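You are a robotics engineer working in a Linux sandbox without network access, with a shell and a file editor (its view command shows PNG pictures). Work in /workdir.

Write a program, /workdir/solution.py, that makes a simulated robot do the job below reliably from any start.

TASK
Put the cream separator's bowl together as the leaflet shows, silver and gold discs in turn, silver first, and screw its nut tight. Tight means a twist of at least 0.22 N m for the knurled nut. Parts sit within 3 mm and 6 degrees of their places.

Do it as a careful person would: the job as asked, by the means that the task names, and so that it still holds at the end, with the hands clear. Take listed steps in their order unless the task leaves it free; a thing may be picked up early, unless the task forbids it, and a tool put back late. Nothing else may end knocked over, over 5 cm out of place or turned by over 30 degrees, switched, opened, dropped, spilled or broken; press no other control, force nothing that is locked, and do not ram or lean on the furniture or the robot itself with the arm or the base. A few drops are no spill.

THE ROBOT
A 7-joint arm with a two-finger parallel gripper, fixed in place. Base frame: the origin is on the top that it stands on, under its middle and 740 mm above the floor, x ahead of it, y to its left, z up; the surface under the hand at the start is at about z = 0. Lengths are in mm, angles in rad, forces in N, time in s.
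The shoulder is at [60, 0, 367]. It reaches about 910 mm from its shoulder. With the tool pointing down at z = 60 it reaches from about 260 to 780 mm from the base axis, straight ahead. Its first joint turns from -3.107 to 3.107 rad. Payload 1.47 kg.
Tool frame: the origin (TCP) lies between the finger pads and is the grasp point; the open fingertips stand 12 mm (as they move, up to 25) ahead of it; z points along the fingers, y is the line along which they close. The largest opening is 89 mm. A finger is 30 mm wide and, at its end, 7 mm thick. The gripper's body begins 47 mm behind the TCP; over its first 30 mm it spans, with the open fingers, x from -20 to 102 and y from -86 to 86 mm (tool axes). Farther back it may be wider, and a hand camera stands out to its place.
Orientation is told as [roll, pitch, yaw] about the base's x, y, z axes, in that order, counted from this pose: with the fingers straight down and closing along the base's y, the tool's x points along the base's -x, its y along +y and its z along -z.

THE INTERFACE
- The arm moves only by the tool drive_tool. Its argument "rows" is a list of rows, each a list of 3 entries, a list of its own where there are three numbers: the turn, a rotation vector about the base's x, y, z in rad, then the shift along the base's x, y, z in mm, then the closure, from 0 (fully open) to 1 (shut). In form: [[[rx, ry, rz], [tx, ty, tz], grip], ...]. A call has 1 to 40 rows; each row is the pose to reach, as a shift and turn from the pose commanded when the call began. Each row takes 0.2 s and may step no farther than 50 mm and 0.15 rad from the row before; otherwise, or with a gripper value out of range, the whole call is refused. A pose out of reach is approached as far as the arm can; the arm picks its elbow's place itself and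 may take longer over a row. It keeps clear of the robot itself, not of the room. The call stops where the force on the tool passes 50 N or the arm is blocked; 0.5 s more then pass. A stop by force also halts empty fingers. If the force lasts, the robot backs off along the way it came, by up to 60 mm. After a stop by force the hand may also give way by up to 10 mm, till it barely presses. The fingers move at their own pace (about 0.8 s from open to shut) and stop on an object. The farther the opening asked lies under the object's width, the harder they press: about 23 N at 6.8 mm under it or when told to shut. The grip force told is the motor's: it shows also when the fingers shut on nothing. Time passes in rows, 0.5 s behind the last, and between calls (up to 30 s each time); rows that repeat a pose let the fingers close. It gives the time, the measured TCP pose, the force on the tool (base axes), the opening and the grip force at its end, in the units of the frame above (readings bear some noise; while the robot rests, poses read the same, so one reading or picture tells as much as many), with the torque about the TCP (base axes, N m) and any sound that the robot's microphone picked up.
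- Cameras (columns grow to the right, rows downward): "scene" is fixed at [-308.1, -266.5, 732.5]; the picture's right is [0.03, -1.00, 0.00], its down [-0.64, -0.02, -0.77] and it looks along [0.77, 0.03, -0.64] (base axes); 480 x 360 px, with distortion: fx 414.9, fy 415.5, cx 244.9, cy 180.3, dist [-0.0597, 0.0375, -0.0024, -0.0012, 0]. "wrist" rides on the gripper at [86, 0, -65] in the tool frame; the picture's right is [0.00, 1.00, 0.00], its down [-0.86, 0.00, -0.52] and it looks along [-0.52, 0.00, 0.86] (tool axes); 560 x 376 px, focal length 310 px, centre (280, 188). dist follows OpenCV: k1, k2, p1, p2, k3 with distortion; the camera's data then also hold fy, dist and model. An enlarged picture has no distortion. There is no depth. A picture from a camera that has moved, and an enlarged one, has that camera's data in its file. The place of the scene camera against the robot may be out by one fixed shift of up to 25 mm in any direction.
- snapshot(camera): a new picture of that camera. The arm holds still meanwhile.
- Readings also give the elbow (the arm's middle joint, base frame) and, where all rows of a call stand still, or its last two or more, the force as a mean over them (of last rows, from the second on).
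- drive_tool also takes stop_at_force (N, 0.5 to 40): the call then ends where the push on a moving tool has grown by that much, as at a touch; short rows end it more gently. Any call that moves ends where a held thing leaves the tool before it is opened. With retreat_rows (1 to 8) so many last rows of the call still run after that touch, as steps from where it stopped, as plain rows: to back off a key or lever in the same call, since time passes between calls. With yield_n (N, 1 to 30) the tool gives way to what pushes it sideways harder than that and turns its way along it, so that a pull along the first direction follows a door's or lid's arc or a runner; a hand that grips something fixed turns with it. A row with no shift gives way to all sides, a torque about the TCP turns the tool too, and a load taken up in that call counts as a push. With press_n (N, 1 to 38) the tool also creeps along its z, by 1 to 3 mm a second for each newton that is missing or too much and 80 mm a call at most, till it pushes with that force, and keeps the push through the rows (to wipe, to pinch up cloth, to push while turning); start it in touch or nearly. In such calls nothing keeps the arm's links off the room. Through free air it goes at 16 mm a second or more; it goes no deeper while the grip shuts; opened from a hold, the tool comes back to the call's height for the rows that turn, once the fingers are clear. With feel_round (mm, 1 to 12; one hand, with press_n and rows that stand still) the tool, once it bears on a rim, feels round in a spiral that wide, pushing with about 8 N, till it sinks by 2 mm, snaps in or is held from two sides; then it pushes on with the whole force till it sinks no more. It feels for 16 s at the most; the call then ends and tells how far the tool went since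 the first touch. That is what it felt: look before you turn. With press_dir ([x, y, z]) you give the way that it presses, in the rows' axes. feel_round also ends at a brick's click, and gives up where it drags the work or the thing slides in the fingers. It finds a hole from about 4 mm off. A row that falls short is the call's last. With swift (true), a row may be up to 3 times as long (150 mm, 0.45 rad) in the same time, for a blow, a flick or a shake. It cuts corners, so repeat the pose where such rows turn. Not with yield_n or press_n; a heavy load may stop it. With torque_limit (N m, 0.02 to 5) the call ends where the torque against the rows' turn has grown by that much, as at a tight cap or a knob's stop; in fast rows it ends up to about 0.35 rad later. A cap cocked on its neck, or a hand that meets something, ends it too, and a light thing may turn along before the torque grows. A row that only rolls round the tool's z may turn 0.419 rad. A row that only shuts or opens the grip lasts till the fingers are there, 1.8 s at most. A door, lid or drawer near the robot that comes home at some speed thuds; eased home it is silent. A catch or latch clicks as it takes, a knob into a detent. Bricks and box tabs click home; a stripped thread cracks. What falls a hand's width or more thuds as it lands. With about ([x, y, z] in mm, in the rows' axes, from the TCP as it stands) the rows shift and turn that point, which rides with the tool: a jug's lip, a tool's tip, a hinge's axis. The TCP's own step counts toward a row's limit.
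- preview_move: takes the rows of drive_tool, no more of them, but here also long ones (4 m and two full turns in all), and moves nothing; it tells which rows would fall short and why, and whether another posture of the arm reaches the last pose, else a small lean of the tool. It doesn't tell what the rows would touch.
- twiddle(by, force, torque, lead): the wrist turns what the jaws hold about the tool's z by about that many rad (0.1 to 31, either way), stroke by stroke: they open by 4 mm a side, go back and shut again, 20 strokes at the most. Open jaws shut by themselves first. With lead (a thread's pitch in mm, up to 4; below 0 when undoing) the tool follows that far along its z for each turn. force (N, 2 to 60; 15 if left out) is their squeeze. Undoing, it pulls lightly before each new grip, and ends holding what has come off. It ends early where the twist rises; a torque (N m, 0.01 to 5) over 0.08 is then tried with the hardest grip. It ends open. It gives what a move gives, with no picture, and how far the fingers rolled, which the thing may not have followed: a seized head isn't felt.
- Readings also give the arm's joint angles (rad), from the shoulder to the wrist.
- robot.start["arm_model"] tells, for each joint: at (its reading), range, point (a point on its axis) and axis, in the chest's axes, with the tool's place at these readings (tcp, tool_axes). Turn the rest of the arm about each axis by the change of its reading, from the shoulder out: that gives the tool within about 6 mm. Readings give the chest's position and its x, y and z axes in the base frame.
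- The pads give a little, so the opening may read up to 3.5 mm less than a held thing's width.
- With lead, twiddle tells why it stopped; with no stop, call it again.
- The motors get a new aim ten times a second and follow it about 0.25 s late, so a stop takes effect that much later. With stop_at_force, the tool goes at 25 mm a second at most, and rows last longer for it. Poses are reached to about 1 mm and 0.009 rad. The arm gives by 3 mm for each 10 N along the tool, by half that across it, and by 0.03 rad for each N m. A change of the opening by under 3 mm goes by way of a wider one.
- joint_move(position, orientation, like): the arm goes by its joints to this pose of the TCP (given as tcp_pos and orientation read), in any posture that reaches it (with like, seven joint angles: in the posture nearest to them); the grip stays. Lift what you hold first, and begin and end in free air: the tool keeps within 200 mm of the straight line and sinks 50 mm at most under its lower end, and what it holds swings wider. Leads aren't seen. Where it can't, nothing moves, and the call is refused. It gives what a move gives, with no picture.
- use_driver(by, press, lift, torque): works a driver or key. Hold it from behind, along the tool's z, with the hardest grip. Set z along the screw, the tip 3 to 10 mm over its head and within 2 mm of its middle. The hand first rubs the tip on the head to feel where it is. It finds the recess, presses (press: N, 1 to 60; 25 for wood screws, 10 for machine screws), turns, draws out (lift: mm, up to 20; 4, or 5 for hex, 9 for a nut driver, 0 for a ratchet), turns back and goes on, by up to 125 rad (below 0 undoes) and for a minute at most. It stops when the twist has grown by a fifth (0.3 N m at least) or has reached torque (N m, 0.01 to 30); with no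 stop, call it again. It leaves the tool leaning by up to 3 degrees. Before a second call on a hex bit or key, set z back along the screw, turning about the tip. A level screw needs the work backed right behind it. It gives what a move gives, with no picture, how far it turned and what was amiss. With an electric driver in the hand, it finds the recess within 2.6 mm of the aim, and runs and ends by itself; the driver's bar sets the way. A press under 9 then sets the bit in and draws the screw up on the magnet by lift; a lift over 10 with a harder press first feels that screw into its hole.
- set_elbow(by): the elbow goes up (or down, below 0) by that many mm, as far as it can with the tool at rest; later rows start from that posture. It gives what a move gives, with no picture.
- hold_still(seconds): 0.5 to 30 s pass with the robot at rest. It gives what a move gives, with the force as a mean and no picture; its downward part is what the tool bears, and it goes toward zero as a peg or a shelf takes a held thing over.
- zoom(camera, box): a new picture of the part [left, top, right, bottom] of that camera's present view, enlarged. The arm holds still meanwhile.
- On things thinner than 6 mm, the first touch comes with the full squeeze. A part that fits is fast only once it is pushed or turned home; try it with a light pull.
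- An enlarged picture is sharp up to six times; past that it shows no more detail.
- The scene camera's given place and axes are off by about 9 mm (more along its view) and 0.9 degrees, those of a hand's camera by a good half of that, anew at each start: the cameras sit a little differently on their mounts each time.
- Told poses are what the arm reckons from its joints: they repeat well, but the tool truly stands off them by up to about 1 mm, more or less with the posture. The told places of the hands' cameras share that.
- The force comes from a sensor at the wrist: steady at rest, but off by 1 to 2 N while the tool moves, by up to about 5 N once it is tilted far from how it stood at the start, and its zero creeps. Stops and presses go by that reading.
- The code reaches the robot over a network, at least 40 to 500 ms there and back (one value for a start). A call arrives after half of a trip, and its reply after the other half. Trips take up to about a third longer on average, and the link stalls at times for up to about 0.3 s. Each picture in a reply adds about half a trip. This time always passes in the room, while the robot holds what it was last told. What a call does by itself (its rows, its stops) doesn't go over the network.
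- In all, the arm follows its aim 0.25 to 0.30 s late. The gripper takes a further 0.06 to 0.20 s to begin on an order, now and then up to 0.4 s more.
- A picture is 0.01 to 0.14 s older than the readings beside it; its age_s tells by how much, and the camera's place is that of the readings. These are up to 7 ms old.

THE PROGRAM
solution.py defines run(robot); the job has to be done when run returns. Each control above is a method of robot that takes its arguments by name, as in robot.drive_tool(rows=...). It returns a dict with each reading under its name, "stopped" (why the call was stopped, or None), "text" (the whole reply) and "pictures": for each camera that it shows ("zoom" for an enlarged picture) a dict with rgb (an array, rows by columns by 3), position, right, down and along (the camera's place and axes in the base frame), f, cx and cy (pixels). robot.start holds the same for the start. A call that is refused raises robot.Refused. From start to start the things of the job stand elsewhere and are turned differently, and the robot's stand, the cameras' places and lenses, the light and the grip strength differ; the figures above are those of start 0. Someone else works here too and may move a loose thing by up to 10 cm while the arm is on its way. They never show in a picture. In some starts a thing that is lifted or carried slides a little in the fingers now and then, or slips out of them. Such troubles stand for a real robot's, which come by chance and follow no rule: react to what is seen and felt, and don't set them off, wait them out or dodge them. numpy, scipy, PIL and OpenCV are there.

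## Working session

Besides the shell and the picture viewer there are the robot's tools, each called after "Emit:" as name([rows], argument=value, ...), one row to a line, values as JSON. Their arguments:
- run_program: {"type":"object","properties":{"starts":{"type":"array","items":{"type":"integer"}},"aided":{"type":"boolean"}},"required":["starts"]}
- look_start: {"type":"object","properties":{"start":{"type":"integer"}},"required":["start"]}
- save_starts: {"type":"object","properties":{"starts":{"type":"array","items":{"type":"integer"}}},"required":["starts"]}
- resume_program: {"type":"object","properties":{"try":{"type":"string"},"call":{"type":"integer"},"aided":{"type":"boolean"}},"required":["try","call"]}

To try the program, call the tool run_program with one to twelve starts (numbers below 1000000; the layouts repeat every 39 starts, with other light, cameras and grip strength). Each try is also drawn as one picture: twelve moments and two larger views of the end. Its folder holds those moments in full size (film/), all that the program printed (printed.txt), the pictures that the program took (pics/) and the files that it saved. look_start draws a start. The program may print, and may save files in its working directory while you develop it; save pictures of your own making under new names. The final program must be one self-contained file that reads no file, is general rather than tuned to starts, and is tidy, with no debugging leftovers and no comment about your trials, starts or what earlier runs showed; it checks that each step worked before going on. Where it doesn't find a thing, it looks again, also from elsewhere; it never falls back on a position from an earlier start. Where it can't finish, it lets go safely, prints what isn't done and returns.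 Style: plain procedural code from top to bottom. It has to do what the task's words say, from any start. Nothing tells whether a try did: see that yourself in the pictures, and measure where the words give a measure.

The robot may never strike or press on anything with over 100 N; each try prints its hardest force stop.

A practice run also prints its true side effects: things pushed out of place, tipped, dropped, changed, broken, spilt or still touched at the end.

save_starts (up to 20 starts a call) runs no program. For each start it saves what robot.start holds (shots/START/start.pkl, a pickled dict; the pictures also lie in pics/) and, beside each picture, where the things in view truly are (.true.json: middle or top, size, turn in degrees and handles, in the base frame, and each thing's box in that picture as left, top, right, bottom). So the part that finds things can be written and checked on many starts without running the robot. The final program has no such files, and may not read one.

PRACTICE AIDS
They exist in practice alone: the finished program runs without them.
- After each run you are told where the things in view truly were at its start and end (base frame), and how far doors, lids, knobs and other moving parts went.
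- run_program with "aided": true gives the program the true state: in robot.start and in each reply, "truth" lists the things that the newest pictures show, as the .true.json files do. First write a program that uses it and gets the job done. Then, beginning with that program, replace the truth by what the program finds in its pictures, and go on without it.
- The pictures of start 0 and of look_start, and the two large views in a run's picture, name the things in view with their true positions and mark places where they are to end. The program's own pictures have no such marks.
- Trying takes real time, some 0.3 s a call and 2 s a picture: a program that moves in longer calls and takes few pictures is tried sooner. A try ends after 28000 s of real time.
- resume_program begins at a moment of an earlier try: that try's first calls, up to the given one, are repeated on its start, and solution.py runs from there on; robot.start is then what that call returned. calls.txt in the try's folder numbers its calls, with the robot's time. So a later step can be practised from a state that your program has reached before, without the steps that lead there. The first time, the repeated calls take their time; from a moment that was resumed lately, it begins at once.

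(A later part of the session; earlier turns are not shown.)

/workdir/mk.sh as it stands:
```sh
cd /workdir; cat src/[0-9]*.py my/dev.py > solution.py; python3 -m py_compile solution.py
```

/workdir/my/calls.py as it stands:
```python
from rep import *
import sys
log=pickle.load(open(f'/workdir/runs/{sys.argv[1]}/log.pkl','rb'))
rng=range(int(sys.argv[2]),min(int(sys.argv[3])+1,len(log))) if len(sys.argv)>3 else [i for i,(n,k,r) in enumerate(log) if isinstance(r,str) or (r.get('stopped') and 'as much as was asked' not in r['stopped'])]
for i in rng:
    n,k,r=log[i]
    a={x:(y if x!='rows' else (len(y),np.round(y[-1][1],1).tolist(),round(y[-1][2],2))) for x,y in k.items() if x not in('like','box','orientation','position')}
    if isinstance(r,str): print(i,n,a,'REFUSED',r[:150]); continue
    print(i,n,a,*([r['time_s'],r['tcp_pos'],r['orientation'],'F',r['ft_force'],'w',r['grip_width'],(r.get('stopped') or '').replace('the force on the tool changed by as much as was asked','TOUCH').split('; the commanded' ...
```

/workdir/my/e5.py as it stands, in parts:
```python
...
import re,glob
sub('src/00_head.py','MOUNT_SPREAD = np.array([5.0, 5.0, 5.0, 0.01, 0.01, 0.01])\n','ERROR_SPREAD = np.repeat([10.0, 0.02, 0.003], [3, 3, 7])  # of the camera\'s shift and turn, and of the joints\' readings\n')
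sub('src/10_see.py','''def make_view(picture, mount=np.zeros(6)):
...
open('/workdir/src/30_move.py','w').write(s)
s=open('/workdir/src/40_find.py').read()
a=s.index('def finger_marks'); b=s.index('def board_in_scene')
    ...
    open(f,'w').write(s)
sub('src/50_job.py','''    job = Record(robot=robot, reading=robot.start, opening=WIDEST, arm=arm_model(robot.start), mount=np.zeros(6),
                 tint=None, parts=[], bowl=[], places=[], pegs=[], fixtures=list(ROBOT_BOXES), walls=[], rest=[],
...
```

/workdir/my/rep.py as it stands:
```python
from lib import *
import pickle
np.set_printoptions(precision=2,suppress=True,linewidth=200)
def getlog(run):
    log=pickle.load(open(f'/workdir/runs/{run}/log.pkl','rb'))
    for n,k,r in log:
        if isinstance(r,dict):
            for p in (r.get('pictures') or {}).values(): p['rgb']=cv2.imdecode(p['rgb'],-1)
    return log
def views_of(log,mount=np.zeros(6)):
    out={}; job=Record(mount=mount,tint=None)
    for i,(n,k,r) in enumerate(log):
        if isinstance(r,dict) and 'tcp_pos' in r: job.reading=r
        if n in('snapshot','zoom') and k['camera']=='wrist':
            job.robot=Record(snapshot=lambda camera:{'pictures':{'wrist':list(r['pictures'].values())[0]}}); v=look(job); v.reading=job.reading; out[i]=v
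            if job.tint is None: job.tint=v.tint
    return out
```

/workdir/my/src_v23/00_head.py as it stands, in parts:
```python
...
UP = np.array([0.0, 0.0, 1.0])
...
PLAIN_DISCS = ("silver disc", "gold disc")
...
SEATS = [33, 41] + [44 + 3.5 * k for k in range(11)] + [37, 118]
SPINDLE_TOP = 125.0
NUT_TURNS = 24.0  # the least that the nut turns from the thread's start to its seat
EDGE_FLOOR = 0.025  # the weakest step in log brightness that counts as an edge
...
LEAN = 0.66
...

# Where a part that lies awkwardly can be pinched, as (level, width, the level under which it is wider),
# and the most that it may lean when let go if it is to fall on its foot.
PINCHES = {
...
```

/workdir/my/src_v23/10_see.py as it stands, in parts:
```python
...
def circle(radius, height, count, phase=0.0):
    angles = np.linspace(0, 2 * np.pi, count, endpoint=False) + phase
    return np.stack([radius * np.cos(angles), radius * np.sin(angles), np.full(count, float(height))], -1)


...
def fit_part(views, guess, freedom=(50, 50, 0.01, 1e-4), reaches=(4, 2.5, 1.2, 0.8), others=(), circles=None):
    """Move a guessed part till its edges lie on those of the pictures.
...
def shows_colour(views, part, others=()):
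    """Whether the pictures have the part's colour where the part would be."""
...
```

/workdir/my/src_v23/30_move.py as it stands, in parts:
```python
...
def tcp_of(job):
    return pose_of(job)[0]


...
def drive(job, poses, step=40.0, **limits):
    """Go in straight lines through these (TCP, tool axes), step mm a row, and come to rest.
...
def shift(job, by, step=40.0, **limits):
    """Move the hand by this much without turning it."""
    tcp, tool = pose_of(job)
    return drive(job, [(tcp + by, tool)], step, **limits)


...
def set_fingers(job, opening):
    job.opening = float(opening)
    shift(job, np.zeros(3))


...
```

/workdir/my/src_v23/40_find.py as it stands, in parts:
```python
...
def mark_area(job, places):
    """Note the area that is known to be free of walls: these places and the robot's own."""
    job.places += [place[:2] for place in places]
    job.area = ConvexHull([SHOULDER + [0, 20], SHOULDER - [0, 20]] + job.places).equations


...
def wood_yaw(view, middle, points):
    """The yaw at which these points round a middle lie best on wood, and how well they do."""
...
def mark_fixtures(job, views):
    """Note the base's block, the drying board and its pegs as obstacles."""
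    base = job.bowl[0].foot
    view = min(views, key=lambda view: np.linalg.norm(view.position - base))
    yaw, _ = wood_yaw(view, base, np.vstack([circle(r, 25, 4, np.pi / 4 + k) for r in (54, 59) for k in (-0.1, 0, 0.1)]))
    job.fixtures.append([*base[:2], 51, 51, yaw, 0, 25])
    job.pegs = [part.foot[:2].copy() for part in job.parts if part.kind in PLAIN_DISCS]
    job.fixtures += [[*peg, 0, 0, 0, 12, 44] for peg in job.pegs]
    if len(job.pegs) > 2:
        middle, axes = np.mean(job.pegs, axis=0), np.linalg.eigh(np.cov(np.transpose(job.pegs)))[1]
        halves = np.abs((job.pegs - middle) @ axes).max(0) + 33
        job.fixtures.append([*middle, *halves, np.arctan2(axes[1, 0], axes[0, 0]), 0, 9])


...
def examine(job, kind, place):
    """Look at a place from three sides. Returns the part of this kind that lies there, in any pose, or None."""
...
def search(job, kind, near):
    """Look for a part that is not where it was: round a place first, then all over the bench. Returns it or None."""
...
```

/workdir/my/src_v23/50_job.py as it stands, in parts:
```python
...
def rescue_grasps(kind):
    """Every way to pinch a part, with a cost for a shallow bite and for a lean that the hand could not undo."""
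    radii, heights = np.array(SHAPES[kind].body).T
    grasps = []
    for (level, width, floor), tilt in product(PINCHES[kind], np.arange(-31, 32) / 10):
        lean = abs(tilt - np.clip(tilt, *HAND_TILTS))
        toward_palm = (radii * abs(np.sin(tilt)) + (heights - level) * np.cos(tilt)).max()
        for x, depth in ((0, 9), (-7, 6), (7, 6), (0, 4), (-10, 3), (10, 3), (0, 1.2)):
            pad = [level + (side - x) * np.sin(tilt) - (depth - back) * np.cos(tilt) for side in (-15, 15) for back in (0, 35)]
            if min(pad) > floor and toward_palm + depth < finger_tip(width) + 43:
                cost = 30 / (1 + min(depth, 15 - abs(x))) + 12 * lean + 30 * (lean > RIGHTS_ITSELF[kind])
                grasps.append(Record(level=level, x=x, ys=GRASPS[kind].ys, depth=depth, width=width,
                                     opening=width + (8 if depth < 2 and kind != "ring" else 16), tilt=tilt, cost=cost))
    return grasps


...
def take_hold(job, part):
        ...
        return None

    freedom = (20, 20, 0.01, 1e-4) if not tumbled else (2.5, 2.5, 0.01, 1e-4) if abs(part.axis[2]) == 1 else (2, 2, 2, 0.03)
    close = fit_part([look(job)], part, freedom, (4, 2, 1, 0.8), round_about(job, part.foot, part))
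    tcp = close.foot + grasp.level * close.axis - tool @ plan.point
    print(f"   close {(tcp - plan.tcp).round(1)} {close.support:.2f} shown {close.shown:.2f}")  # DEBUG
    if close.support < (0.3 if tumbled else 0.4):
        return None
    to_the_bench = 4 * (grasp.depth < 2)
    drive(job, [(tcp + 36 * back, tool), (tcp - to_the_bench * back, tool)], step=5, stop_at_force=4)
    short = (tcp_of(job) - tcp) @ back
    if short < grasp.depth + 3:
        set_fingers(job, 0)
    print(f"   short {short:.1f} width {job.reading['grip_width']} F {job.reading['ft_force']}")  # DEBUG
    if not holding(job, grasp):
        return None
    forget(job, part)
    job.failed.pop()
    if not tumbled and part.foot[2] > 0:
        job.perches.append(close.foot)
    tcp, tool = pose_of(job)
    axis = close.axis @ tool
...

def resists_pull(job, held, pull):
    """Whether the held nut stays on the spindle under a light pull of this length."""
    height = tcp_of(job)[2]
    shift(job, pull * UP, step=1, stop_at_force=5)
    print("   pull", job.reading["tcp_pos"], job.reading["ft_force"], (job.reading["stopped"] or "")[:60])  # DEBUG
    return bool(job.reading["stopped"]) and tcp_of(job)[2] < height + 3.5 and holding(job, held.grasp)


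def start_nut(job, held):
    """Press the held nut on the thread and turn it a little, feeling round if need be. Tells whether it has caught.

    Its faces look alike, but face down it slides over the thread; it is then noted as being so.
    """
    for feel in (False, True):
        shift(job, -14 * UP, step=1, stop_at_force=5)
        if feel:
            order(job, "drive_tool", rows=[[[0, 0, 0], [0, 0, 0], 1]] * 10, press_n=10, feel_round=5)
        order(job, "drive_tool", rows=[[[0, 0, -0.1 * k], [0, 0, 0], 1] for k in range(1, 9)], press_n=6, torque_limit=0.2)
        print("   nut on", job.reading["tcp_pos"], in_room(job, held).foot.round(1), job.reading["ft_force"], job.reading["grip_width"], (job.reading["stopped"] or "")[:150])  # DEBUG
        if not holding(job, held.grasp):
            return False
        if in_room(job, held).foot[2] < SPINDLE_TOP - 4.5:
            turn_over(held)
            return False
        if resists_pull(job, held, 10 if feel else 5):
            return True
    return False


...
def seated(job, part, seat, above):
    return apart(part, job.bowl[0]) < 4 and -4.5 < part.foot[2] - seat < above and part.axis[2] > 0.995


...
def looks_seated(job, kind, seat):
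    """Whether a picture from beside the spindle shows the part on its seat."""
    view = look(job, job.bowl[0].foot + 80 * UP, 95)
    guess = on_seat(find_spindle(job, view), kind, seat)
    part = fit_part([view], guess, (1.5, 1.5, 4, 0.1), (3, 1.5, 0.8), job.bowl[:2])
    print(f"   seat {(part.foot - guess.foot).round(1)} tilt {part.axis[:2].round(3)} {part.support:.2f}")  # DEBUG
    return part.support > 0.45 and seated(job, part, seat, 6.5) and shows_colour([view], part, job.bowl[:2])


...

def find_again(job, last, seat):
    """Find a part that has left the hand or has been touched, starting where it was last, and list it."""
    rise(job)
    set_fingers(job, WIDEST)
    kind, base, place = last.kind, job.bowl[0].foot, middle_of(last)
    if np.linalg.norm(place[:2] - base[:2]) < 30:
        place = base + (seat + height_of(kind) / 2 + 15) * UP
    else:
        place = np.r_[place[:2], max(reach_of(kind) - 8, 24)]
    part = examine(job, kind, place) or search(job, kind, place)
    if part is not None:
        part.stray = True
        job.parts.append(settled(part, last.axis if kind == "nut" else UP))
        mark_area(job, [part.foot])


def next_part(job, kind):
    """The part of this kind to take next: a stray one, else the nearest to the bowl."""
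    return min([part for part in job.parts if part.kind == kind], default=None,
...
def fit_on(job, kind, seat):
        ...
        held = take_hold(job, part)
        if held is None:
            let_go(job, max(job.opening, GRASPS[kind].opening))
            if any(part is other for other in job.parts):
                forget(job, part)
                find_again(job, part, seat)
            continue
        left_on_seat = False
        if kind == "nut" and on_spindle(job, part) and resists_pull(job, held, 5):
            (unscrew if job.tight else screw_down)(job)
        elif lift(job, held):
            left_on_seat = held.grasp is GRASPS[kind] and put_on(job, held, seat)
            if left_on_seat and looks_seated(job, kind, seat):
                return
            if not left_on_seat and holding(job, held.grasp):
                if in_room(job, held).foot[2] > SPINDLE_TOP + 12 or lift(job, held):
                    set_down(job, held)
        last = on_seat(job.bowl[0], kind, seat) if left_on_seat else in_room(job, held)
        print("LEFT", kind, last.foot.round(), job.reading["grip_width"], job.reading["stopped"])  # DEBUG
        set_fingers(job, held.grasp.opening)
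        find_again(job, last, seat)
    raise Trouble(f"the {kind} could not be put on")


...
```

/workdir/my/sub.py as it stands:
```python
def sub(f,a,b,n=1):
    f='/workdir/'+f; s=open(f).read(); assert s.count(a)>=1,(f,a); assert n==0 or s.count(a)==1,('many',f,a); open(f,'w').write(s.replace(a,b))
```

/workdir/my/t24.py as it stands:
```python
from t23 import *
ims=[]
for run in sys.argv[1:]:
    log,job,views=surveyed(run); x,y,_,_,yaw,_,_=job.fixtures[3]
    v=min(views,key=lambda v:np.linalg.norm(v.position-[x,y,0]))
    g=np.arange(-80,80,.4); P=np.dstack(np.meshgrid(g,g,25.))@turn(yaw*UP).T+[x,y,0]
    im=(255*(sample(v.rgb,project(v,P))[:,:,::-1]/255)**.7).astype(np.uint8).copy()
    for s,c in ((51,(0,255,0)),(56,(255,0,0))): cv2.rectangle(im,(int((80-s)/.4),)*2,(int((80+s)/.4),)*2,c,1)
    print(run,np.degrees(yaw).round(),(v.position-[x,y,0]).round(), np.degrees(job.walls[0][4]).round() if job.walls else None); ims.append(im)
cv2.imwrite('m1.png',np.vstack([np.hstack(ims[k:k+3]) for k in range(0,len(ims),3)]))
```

View /workdir/my/m1.png

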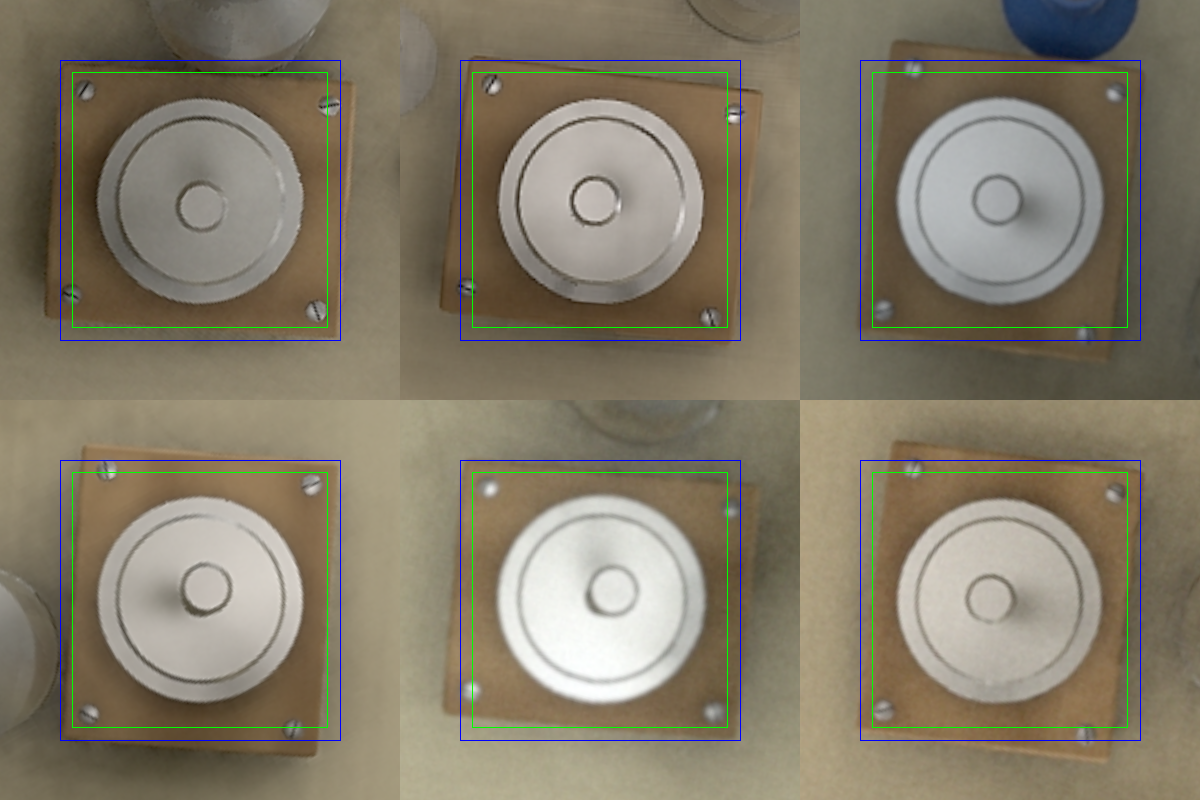

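```bash
cd /workdir/my && cat sub.py && cat > e6.py <<'EOF'
from sub import sub
sub('src/40_find.py','''    yaw, _ = wood_yaw(view, base, np.vstack([circle(r, 25, 4, np.pi / 4 + k) for r in (54, 59) for k in (-0.1, 0, 0.1)]))
    job.fixtures.append([*base[:2], 51, 51, yaw, 0, 25])
''','''    border = circle(1, 0, 90) / np.abs(circle(1, 0, 90)).max(1, keepdims=True)
    yaw, _ = wood_yaw(view, base, np.vstack([border * (BLOCK - inside) + BLOCK * UP for inside in (1, 3)]))
    job.fixtures.append([*base[:2], *BLOCK[:2], yaw, 0, BLOCK[2]])
''')
sub('src/00_head.py','''SPINDLE_TOP = 125.0
''','''BLOCK = np.array([58.0, 50.0, 25.0])  # the half length, half width and height of the base's wooden block
SPINDLE_TOP = 125.0
''')
sub('src/00_head.py','''
# Where a part that lies awkwardly''','''# A disc that lies flat offers only its thin rim. The pads' corners reach it, and a hard squeeze would shoot it out.
RIM_GRASP = Record(level=1, x=-13, ys=[0], depth=-0.3, width=60, opening=68, tilt=LEAN, cost=9)
GENTLE_SQUEEZE = 6.0  # by how much the opening asked for lies under the rim's width

# Where a part that lies awkwardly''')
sub('src/50_job.py','''tilt=tilt, cost=cost))
    return grasps
''','''tilt=tilt, cost=cost))
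    return grasps + [RIM_GRASP] * (kind in PLAIN_DISCS)
''')
sub('src/50_job.py','''    to_the_bench = 4 * (grasp.depth < 2)
    drive(job, [(tcp + 36 * back, tool), (tcp - to_the_bench * back, tool)], step=5, stop_at_force=4)
    short = (tcp_of(job) - tcp) @ back
    if short < grasp.depth + 3:
        set_fingers(job, 0)
''','''    shallow = grasp.depth < 2
    drive(job, [(tcp + 36 * back, tool), (tcp - 4 * shallow * back, tool)], step=5, stop_at_force=4)
    short = (tcp_of(job) - tcp) @ back
    if short < max(grasp.depth, 1) + 3:
        set_fingers(job, grasp.width - GENTLE_SQUEEZE if shallow and part.kind in PLAIN_DISCS else 0)
''')
sub('src/50_job.py','''    part = fit_part([view], guess, (1.5, 1.5, 4, 0.1), (3, 1.5, 0.8), job.bowl[:2])
    print(f"   seat {(part.foot - guess.foot).round(1)} tilt {part.axis[:2].round(3)} {part.support:.2f}")  # DEBUG
    return part.support > 0.45 and seated(job, part, seat, 6.5) and shows_colour([view], part, job.bowl[:2])
''','''    fits = [fit_part([view], guess, (1.5, 1.5, 4, 0.1), (3, 1.5, 0.8), job.bowl[:2]),
            fit_part([view], guess, (1, 1, 1.5, 0.03), (1.5, 0.8), job.bowl[:2])]
    part = max(fits, key=lambda part: part.support + 0.1 * seated(job, part, seat, 6.5))
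    print(f"   seat {(part.foot - guess.foot).round(1)} tilt {part.axis[:2].round(3)} {part.support:.2f}")  # DEBUG
    return part.support > 0.45 and seated(job, part, seat, 6.5) and shows_colour([view], part, job.bowl[:2])
''')
EOF
python e6.py; cd ..; sh mk.sh; cd my; sed -i 's/for s,c in .*: cv2.rectangle.*/cv2.rectangle(im,(55,75),(345,325),(0,255,0),1)/' t24.py; python t24.py 023_start12{0,1,2,4,5,6}
```

```text
def sub(f,a,b,n=1):
    f='/workdir/'+f; s=open(f).read(); assert s.count(a)>=1,(f,a); assert n==0 or s.count(a)==1,('many',f,a); open(f,'w').write(s.replace(a,b))
023_start120 90.0 [  4.  -3. 317.] -0.0
023_start121 44.0 [  3.   3. 331.] -44.0
023_start122 136.0 [  1.   2. 317.] 45.0
023_start124 0.0 [-10.  -5. 313.] -88.0
023_start125 136.0 [  1. -10. 320.] 45.0
023_start126 136.0 [  5.   6. 325.] 46.0
```

View /workdir/my/m1.png

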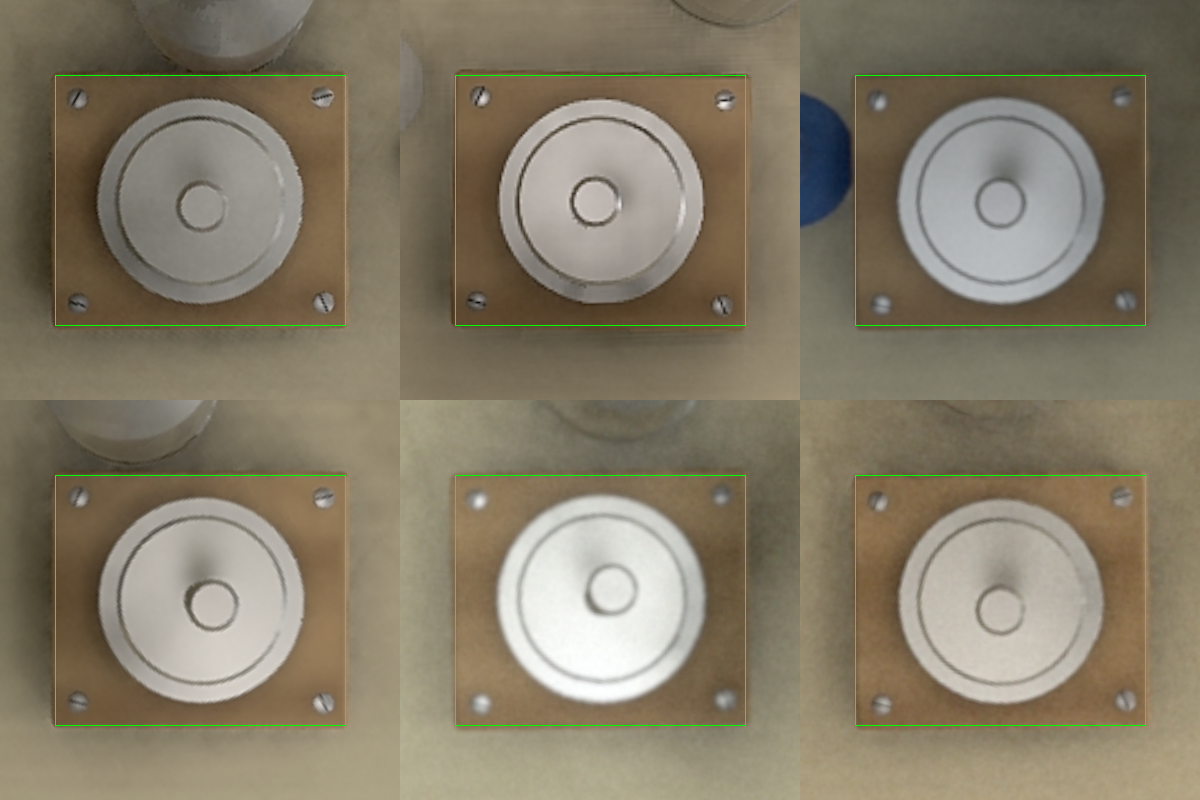

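```bash
cd /workdir && grep -hE "nut on|pull" runs/02[23]*/out.txt | cut -c1-120 | sed 's/stopped in/STOP/' | head -60; cd my; python calls.py 023_start45 315 323 | cut -c1-250
```

```text
[290]    nut on [220.7, 333.9, 157.7] [221.1 339.1 130.4] [0.1, 0.6, -0.4] 32.4 STOP row 3: the force on the tool 
[291]    pull [220.5, 334.0, 162.8] [0.1, 0.2, -1.2] 
[294]    nut on [219.3, 338.6, 155.9] [223.7 342.2 128.7] [-3.7, -0.2, 5.1] 32.4 
[295]    pull [219.2, 338.6, 155.9] [-0.1, 0.7, -0.1] STOP row 6: the force on the tool changed by as much a
[375]    nut on [515.8, -275.7, 153.5] [ 515.5 -276.7  127.5] [-0.4, -1.1, -0.1] 33.6 STOP row 8: the force on the
[376]    pull [515.8, -275.7, 153.5] [-0.4, -0.9, -0.3] STOP row 3: the force on the tool changed by as much a
[316]    nut on [324.2, 156.2, 153.9] [325.4 156.6 126.8] [0.8, -2.5, 0.4] 33.6 STOP row 6: the force on the tool 
[317]    pull [324.2, 156.3, 153.9] [-0.3, -0.7, -0.2] STOP row 3: the force on the tool changed by as much a
[500]    nut on [549.7, -310.0, 153.1] [ 549.9 -310.   127. ] [1.6, 1.6, -3.5] 32.5 STOP row 5: the force on the t
[501]    pull [550.2, -310.7, 159.3] [0.4, 0.8, -0.5] 
[504]    nut on [551.1, -308.7, 152.7] [ 551.4 -309.5  126.6] [1.9, 2.6, 4.7] 32.5 
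[505]    pull [551.1, -308.7, 152.7] [2.7, 2.1, 0.1] STOP row 6: the force on the tool changed by as much a
[290]    nut on [394.7, 84.4, 153.5] [395.2  85.6 126.7] [-0.5, 0.5, 1.0] 34.0 STOP row 7: the force on the tool c
[291]    pull [394.7, 84.4, 153.5] [-0.5, 0.4, 0.7] STOP row 4: the force on the tool changed by as much a
[290]    nut on [219.5, 338.1, 152.8] [220.3 339.5 126.5] [-0.2, -0.2, 0.4] 33.9 STOP row 7: the force on the tool
[291]    pull [219.5, 338.1, 152.8] [-0.1, -0.4, 0.1] STOP row 3: the force on the tool changed by as much a
[290]    nut on [219.5, 337.2, 154.5] [219.5 338.8 128.4] [-0.6, -0.5, -0.3] 32.4 STOP row 5: the force on the too
[291]    pull [219.5, 337.5, 159.4] [-0.1, -0.2, -0.9] 
[294]    nut on [217.7, 339.0, 152.6] [219.3 339.9 126.6] [2.7, 2.3, 4.6] 32.4 
[295]    pull [217.6, 339.0, 152.6] [1.6, 2.6, -0.2] STOP row 4: the force on the tool changed by as much a
[347]    nut on [393.7, 84.6, 152.3] [394.4  83.1 126.6] [-0.6, 0.2, 0.1] 32.4 STOP row 6: the force on the tool c
[348]    pull [393.7, 84.6, 152.3] [-0.7, 0.3, -0.2] STOP row 3: the force on the tool changed by as much a
[296]    nut on [478.4, -309.0, 152.6] [ 478.9 -310.6  126.7] [0.6, 0.0, 0.4] 32.4 STOP row 6: the force on the to
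[297]    pull [478.0, -308.8, 157.3] [0.2, 0.0, -0.7] 
[300]    nut on [480.2, -307.5, 151.2] [ 479.8 -309.8  125.4] [3.3, 1.0, 3.1] 32.4 
[301]    pull [480.3, -307.5, 151.2] [2.7, 0.0, -0.3] STOP row 5: the force on the tool changed by as much a
[293]    nut on [219.2, 338.6, 152.2] [220.7 339.5 126.7] [-5.4, -1.1, 4.5] 32.4 
[294]    pull [219.2, 338.6, 152.2] [-2.2, -1.4, 1.6] STOP row 6: the force on the tool changed by as much a
[292]    nut on [324.6, 83.4, 152.2] [324.6  83.8 126.2] [-6.8, -1.7, 6.3] 32.3 
[293]    pull [324.6, 83.5, 152.2] [-4.0, -2.5, 1.3] STOP row 5: the force on the tool changed by as much a
[291]    nut on [621.7, -307.4, 153.1] [ 621.4 -308.7  126. ] [4.0, 1.4, 3.1] 32.5 
[292]    pull [621.7, -307.4, 153.2] [0.9, 0.0, 0.2] STOP row 5: the force on the tool changed by as much a
[291]    nut on [387.9, 131.7, 152.8] [388.3 130.5 126.4] [0.3, 0.6, 4.9] 32.4 
[292]    pull [387.8, 131.7, 152.8] [2.6, 1.3, -1.1] STOP row 4: the force on the tool changed by as much a
[562]    nut on [583.8, -275.5, 153.0] [ 585.6 -275.2  128. ] [-2.2, 0.2, 6.3] 32.3 
[563]    pull [582.3, -274.8, 153.2] [-0.5, -0.5, -1.0] 
[566]    nut on [589.6, -269.4, 150.6] [ 590.8 -269.7  125.5] [9.3, -2.4, 6.4] 32.3 
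[567]    pull [589.6, -269.4, 150.6] [0.0, -0.5, 0.6] STOP row 2: the force on the tool changed by as much a
[301]    nut on [515.0, -202.5, 154.4] [ 514.6 -202.3  126.2] [0.8, 2.6, 4.6] 32.5 
[302]    pull [515.0, -202.5, 154.4] [2.5, -0.4, -1.4] STOP row 5: the force on the tool changed by as much a
[293]    nut on [325.0, 83.7, 152.6] [325.1  84.4 126.4] [-2.5, -0.8, 6.6] 32.4 
[294]    pull [325.0, 83.7, 152.6] [-0.2, -0.1, 0.4] STOP row 5: the force on the tool changed by as much a
[317]    nut on [587.9, -273.2, 155.2] [ 588.7 -273.4  127.4] [-2.5, 2.7, 6.4] 32.4 
[318]    pull [587.9, -273.2, 155.2] [2.8, 0.4, -2.1] 
[321]    nut on [590.0, -273.5, 154.1] [ 590.  -273.9  126.4] [-0.2, 1.3, 5.2] 32.4 
[322]    pull [590.0, -273.5, 154.1] [0.5, 0.7, 0.0] STOP row 6: the force on the tool changed by as much a
315 drive_tool {'rows': (2, [0.2, -0.2, -3.2], 1.0)} 624.7 [586.7, -273.9, 158.6] [0.004, 0.007, 2.581] F [-0.4, 0.6, -1.0] w 33.3  
316 drive_tool {'rows': (16, [-0.0, -0.1, -14.0], 1.0), 'stop_at_force': 5} 627.0 [586.7, -274.3, 155.6] [0.004, 0.007, 2.581] F [-1.2, 0.2, 0.3] w 32.4 stopped in row 7: TOUCH 
317 drive_tool {'rows': (8, [0, 0, 0], 1), 'press_n': 6, 'torque_limit': 0.2} 629.6 [587.9, -273.2, 155.2] [0.0, 0.007, 1.783] F [-2.5, 2.7, 6.4] w 32.4  
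318 drive_tool {'rows': (6, [0.0, 0.0, 5.0], 1.0), 'stop_at_force': 5} 631.8 [587.9, -273.2, 155.2] [-0.002, 0.007, 1.783] F [2.8, 0.4, -2.1] w 32.4  
319 drive_tool {'rows': (16, [-0.0, -0.1, -14.0], 1.0), 'stop_at_force': 5} 633.8 [587.9, -273.2, 155.2] [-0.002, 0.007, 1.783] F [2.4, 1.4, -0.2] w 32.4 stopped in row 5: TOUCH 
320 drive_tool {'rows': (10, [0, 0, 0], 1), 'press_n': 10, 'feel_round': 5} 640.9 [588.5, -273.4, 154.6] [0.012, -0.003, 1.778] F [-0.2, 1.6, 0.8] w 32.4 stopped in row 10: it sank and bears again, or is held from two sides 
321 drive_tool {'rows': (8, [0, 0, 0], 1), 'press_n': 6, 'torque_limit': 0.2} 643.5 [590.0, -273.5, 154.1] [0.009, -0.002, 0.981] F [-0.2, 1.3, 5.2] w 32.4  
322 drive_tool {'rows': (12, [0.0, 0.0, 10.0], 1.0), 'stop_at_force': 5} 645.7 [590.0, -273.5, 154.1] [0.009, -0.002, 0.981] F [0.5, 0.7, 0.0] w 32.4 stopped in row 6: TOUCH 
323 twiddle {'by': 12, 'lead': 1.5, 'torque': 0.35, 'force': 15} 696.5 [588.3, -275.0, 148.6] [0.017, -0.005, 1.532] F [-0.3, 0.4, -0.2] w 48.9  
```

```bash
cd /workdir && for d in runs/02[0-3]*; do echo -n "$(basename $d) "; grep -m1 " seat " $d/out.txt | cut -c8-; done | awk '{$2=""; print}' | column -c 200
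```

```text
bash: column: command not found
```

```bash
cd /workdir && for d in runs/02[0-3]*; do echo -n "$(basename $d | sed s/_start/:/) "; grep -m1 " seat " $d/out.txt | sed 's/.*seat//; s/  */ /g'; done | paste - -
```

```text
020:27  [-0.4 0.9 1.7] tilt [-0. 0.025] 0.92	020:28  [ 0.2 -0.5 -0.8] tilt [-0.012 0.006] 0.88
020:29  [-0. 0.3 -0.8] tilt [-0.018 0.011] 0.84	020:30  [-0.4 -1.4 -0.1] tilt [0.002 0.024] 0.88
020:31  [-0.2 -0.8 -2.5] tilt [0.033 0.01 ] 0.80	020:32  [ 0.5 -0.4 -2.7] tilt [-0.028 0.033] 0.91
020:33  [-0.2 0.8 0.1] tilt [-0.008 0.029] 0.72	020:35  [-0.1 -0.6 -1.1] tilt [ 0.032 -0.025] 0.86
020:37  [1.1 0.1 0.4] tilt [0.024 0.012] 0.83	020:38  [ 0.5 0.2 -1.4] tilt [-0.019 0.017] 0.93
021:45  [ 0.4 0.1 -1.5] tilt [-0.019 0.018] 0.86	021:58  [-0.3 -0. -0.6] tilt [0.01 0.022] 0.79
021:59  [-0.5 0.3 -1.9] tilt [-0.007 -0.003] 0.92	021:62  [-0. 0.1 -1.5] tilt [0.028 0.038] 0.97
021:64  [-0.1 0.6 -1.3] tilt [-0.005 -0.009] 0.90	021:65  [ 0. 0.4 -2. ] tilt [-0.001 -0. ] 0.99
021:67  [-0.6 -0.3 -0. ] tilt [ 0.004 -0.007] 0.88	021:71  [-0.4 0.4 -1. ] tilt [-0.001 -0.004] 0.94
021:76  [-0.1 0.5 -1.8] tilt [0.03 0.007] 0.95	021:77  [-0.8 0.2 0.5] tilt [-0.01 0.011] 0.92
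022:100  [ 0.5 -0.2 -0.7] tilt [-0.009 -0.009] 0.83	022:101  [ 0.2 0. -1.2] tilt [0.01 0.027] 0.84
022:102  [ 0. 0.5 -1.4] tilt [-0.001 -0.005] 0.84	022:103  [ 0.5 0.5 -0.3] tilt [-0.012 0.012] 0.89
022:105  [-0.6 0.1 -1. ] tilt [ 0.008 -0.009] 0.80	022:108  [-0.3 0. -1.9] tilt [-0.007 0.033] 0.81
022:111  [-0.1 -0.8 -1.2] tilt [0.005 0.02 ] 0.78	022:114  [-0.4 0.3 -0.7] tilt [-0.013 0.018] 0.80
022:117  [ 0.2 -0.6 -1.2] tilt [-0.015 -0.011] 0.87	022:45  [-0.9 1. 4.5] tilt [-0.04 -0.069] 0.77
023:120  [-0.1 -0.6 -1.4] tilt [-0.053 -0.011] 0.89	023:121  [-0.2 0. -0.7] tilt [-0.025 0.028] 0.85
023:122  [-0.1 -0.6 -2.3] tilt [-0.016 0.017] 0.92	023:123  [ 0.3 0.2 -1.2] tilt [-0.026 0.02 ] 0.72
023:124  [-2. 0.6 1. ] tilt [-0.076 0.053] 0.81	023:125  [ 1.1 -0.1 -1.2] tilt [-0.018 0.005] 0.82
023:126  [ 0.3 -0.7 -2.9] tilt [-0.012 0.017] 0.78	023:127  [1.1 0.6 1.6] tilt [0.033 0.05 ] 0.82
023:128  [-0.7 0.2 -0.5] tilt [-0.015 0.007] 0.85	023:45  [-0.1 0.2 -0. ] tilt [-0.023 0.022] 0.73
```

```bash
cd /workdir && python - <<'EOF'
import glob,re,collections,numpy as np
D=collections.defaultdict(list)
for d in glob.glob('runs/02[0-3]*'):
    if '023_start128' in d: continue
    k=None
    for l in open(d+'/out.txt'):
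        b=l.split('] ',1)[-1].strip()
        if b.startswith('pick'): k=b[5:].split(' at')[0]
        if b.startswith('seat'):
            n=[float(x) for x in re.findall(r'-?\d+\.?\d*',b)]; D[k].append([np.hypot(*n[:2]),n[2],np.hypot(*n[3:5]),n[5]])
np.set_printoptions(precision=3,suppress=True,linewidth=200)
for k,v in D.items():
    v=np.array(v); print(k,len(v),'xy',np.sort(v[:,0])[-3:],'z',np.sort(v[:,1])[[0,1,-3,-2,-1]],'tilt',np.sort(v[:,2])[-4:],'sup',np.sort(v[:,3])[:3])
EOF
```

```text
ring 39 xy [1.345 1.456 2.088] z [-2.9 -2.7  1.6  1.7  4.5] tilt [0.054 0.06  0.08  0.093] sup [0.72 0.72 0.73]
distributor 38 xy [0.825 1.105 1.36 ] z [-1.6 -1.6  1.6  1.8  2.9] tilt [0.024 0.025 0.028 0.031] sup [0.44 0.52 0.59]
silver disc 179 xy [2.408 2.97  3.1  ] z [-1.1 -0.3 10.7 10.7 11.2] tilt [0.046 0.048 0.057 0.062] sup [0.64 0.66 0.68]
gold disc 178 xy [1.887 1.924 2.214] z [-2.6 -1.2  6.2  6.7  7.1] tilt [0.058 0.058 0.065 0.067] sup [0.66 0.74 0.74]
necked disc 34 xy [1.273 1.442 1.965] z [-2.1 -1.9  0.4  1.   2.2] tilt [0.006 0.007 0.008 0.019] sup [0.67 0.83 0.83]
hood 34 xy [2.802 2.828 2.907] z [-3.1 -3.   0.3  1.8  2.9] tilt [0.027 0.027 0.031 0.035] sup [0.72 0.76 0.84]
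nut 34 xy [2.326 2.343 2.648] z [1.  1.1 4.6 4.6 4.9] tilt [0.053 0.054 0.056 0.059] sup [0.75 0.75 0.76]
```

```bash
cd /workdir/my && cat > e7.py <<'EOF'
from sub import sub
sub('src/50_job.py','''    fits = [fit_part([view], guess, (1.5, 1.5, 4, 0.1), (3, 1.5, 0.8), job.bowl[:2]),
            fit_part([view], guess, (1, 1, 1.5, 0.03), (1.5, 0.8), job.bowl[:2])]
    part = max(fits, key=lambda part: part.support + 0.1 * seated(job, part, seat, 6.5))
''','''    part, above = fit_part([view], guess, (1.5, 1.5, 4, 0.1), (3, 1.5, 0.8), job.bowl[:2]), 3 if kind == "ring" else 6.5
    if kind in PLAIN_DISCS and not seated(job, part, seat, above):  # the fit may have strayed to a wider rim below
        part = fit_part([view], guess, (1, 1, 1.5, 0.03), (1.5, 0.8), job.bowl[:2])
''')
sub('src/50_job.py','seated(job, part, seat, 6.5) and shows','seated(job, part, seat, above) and shows')
sub('src/50_job.py','part.axis[2] > 0.995','part.axis[2] > 0.997')
sub('src/50_job.py','''def resists_pull(job, held, pull):
    """Whether the held nut stays on the spindle under a light pull of this length."""
    height = tcp_of(job)[2]
    shift(job, pull * UP, step=1, stop_at_force=5)''','''def resists_pull(job, held):
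    """Whether the held nut stays on the spindle under a light pull."""
    height = tcp_of(job)[2]
    shift(job, 9 * UP, step=1, stop_at_force=5)''')
sub('src/50_job.py','resists_pull(job, held, 10 if feel else 5)','resists_pull(job, held)')
sub('src/50_job.py','resists_pull(job, held, 5)','resists_pull(job, held)')
sub('src/50_job.py','''def find_again(job, last, seat):
    """Find a part that has left the hand or has been touched, starting where it was last, and list it."""
''','''def find_again(job, last, seat, may_have_fallen=True):
    """Find a part that has left the hand or has been touched, starting where it was last, and list it.

    Tells whether it was made out.
    """
''')
sub('src/50_job.py','''    part = examine(job, kind, place) or search(job, kind, place)
''','''    part = examine(job, kind, place) or (search(job, kind, place) if may_have_fallen else None)
''')
sub('src/50_job.py','''        mark_area(job, [part.foot])


def next_part''','''        mark_area(job, [part.foot])
    return part is not None


def next_part''')
sub('src/50_job.py','''        set_fingers(job, held.grasp.opening)
        find_again(job, last, seat)
''','''        set_fingers(job, held.grasp.opening)
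        if not find_again(job, last, seat, may_have_fallen=not left_on_seat) and left_on_seat:
            return  # it was felt to go home, and nothing shows it to lie otherwise
''')
EOF
python e7.py; cd ..; sh mk.sh; grep -A75 "pick gold" runs/022_start103/out.txt | tail -80 | cut -c1-150 | grep -v "examine" | head -60
```

```text
[207]    close [-0.4  0.4  0. ] 1.00 shown 1.00
[209]    short -0.2 width 58.0 F [1.2, 0.2, 0.7]
[213]    held moved [-0.3  1.3 -1.2] tilt [ 0.013 -0.022  0.011] 0.98
[214]    spindle [-0.4  0.4 -0. ] 0.52
[217]    reached 80.8 of 79.0 F [1.2, -0.1, 1.5] w 58.0 stopped in row 17: the force o
[220]    seat [0.2 0.7 0.8] tilt [ 0.001 -0.002] 0.91
[224] pick gold disc at [246.5 -13.1  24.2] cost 6.0 depth 0.0 grasp (1, -6, 6, 0.66) z [ 0.61  0.   -0.79]
[226]    close [-0.3  0.2 -0. ] 0.99 shown 1.00
[228]    short -0.7 width 59.6 F [1.4, -0.1, 0.6]
[232]    held moved [ 0.2  1.3 -1. ] tilt [ 0.01  -0.015  0.008] 0.91
[233]    spindle [-0.5  0.5 -0. ] 0.49
[236]    reached 81.9 of 82.5 F [1.3, -0.2, 0.2] w 59.6 
[239]    seat [ 0.2  0.6 -0.5] tilt [0.001 0.007] 0.91
[243] pick necked disc at [ 831.4 -242.9   -0. ] cost 1.0 depth 0.0 grasp (30, -4, 7, 0.66) z [ 0.61  0.   -0.79]
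[245]    close [-0.5  0.  -0. ] 0.82 shown 1.00
[247]    short 0.4 width 0.0 F [1.3, -1.0, 0.3]
[269] pick necked disc at [ 866.8 -313.4   -0. ] cost 121.8 depth 0.0 grasp (31, -7, 6, 0.9) z [ 0.78  0.   -0.62]
[271]    close [-0.7 -0.3 -0. ] 0.81 shown 1.00
[272]    short 17.9 width 45.1 F [1.8, -1.4, 0.6]
[285] pick necked disc at [ 867.1 -313.4    0. ] cost 136.3 depth 0.0 grasp (31, 0, 4, -0.7) z [-0.64  0.   -0.76]
[301] pick necked disc at [ 866.8 -313.3   -0. ] cost 170.6 depth 0.0 grasp (30, -4, 7, 0.66) z [ 0.61  0.   -0.79]
[314] REFUSED joint_move it found no way there; nothing moved
[317] pick necked disc at [ 866.2 -313.1   -0. ] cost 189.9 depth 0.0 grasp (30, -4, 7, 0.66) z [ 0.61  0.   -0.79]
[332] pick necked disc at [ 866.5 -312.6   -0. ] cost 139.8 depth 0.0 grasp (31, 7, 6, -0.7) z [-0.64  0.   -0.76]
[347] pick necked disc at [ 866.3 -312.9   -0. ] cost 209.9 depth 0.0 grasp (30, -4, 7, 0.66) z [ 0.61  0.   -0.79]
[363] pick necked disc at [ 866.8 -313.3   -0. ] cost 230.6 depth 0.0 grasp (30, -4, 7, 0.66) z [ 0.61  0.   -0.79]
[379] pick necked disc at [ 866.3 -312.9   -0. ] cost 249.9 depth 0.0 grasp (30, -4, 7, 0.66) z [ 0.61  0.   -0.79]
[395] pick necked disc at [ 866.7 -313.2   -0. ] cost 270.5 depth 0.0 grasp (30, -4, 7, 0.66) z [ 0.61  0.   -0.79]
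[409] pick necked disc at [ 866.3 -313.    -0. ] cost 273.0 depth 0.0 grasp (31, -7, 6, 1.1) z [ 0.89  0.   -0.45]
[409]    way 7.1 5.5 [0.]
[411] REFUSED joint_move it found no way there; nothing moved
[424] REFUSED joint_move it found no way there; nothing moved
[427] pick necked disc at [ 866.5 -312.8   -0. ] cost 149.6 depth 0.0 grasp (31, -7, 6, 1.2) z [ 0.93  0.   -0.36]
[429]    close [-0.6 -0.1 -0. ] 0.85 shown 0.86
[431]    short 4.8 width 27.7 F [2.8, -1.6, 3.6]
[436]    held moved [-0.9  1.   1.2] tilt [-0.002 -0.004 -0.005] 0.92
[436] set down at [ 290. -330.    0.] cost 2.4 z [ 0.93  0.   -0.36] axis [ 0.   -0.01  1.  ]
[438]    lowest -1.2 w 27.7 stopped in row 13: the force on the tool changed
[438] LEFT necked disc [ 290. -330.   -1.] 27.7 stopped in row 13: the force on the tool changed by as much as was asked; the commanded pose now lies 
[451] pick necked disc at [ 289.5 -330.    -0. ] cost 1.5 depth 0.0 grasp (30, -4, 7, 0.66) z [ 0.61  0.   -0.79]
[453]    close [ 0.1  0.3 -0. ] 0.88 shown 1.00
[455]    short -0.1 width 28.0 F [1.3, 0.4, 0.9]
[459]    held moved [0.2 1.  0. ] tilt [-0.001 -0.002 -0.001] 0.90
[460]    spindle [-0.3  0.5 -0. ] 0.53
[463]    reached 78.4 of 77.5 F [1.2, -0.2, 1.1] w 28.0 stopped in row 18: the force o
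[466]    seat [ 0.5  0.8 -0.8] tilt [-0.001  0.005] 0.88
[470] pick hood at [ 741.7 -393.3   -0. ] cost 0.8 depth 0.0 grasp (76.5, -4, 7, 0.66) z [ 0.61  0.   -0.79]
[472]    close [ 0.3 -0.  -0. ] 0.99 shown 0.54
[474]    short 0.3 width 38.4 F [1.3, 0.2, 1.9]
[478]    held moved [0.9 0.7 1.9] tilt [-0.029  0.003 -0.022] 0.86
[479]    spindle [-0.3  1.2  0. ] 1.00
[482]    reached 36.9 of 35.5 F [1.3, 1.3, 0.0] w 38.4 stopped in row 30: the force o
[485]    seat [ 1.2  1.8 -2.5] tilt [-0.013 -0.013] 0.90
[488] pick nut at [574.7  -1.8   0. ] cost 0.4 depth 0.0 grasp (9, 0, 5.5, 0.0) z [ 0.  0. -1.]
[490]    close [-1.2 -0.2  0. ] 0.68 shown 1.00
[492]    short -0.1 width 32.5 F [0.6, 1.0, 0.1]
[496]    held moved [ 0.4 -0.1 -1.3] tilt [-0.014  0.002  0.   ] 0.72
[497]    spindle [-1.5  0.5 -0. ] 0.56
[500]    nut on [549.7, -310.0, 153.1] [ 549.9 -310.   127. ] [1.6, 1.6, -3.5] 32.5 stopped in row 5: the force on the tool changed by as much as was 
[501]    pull [550.2, -310.7, 159.3] [0.4, 0.8, -0.5] 
```

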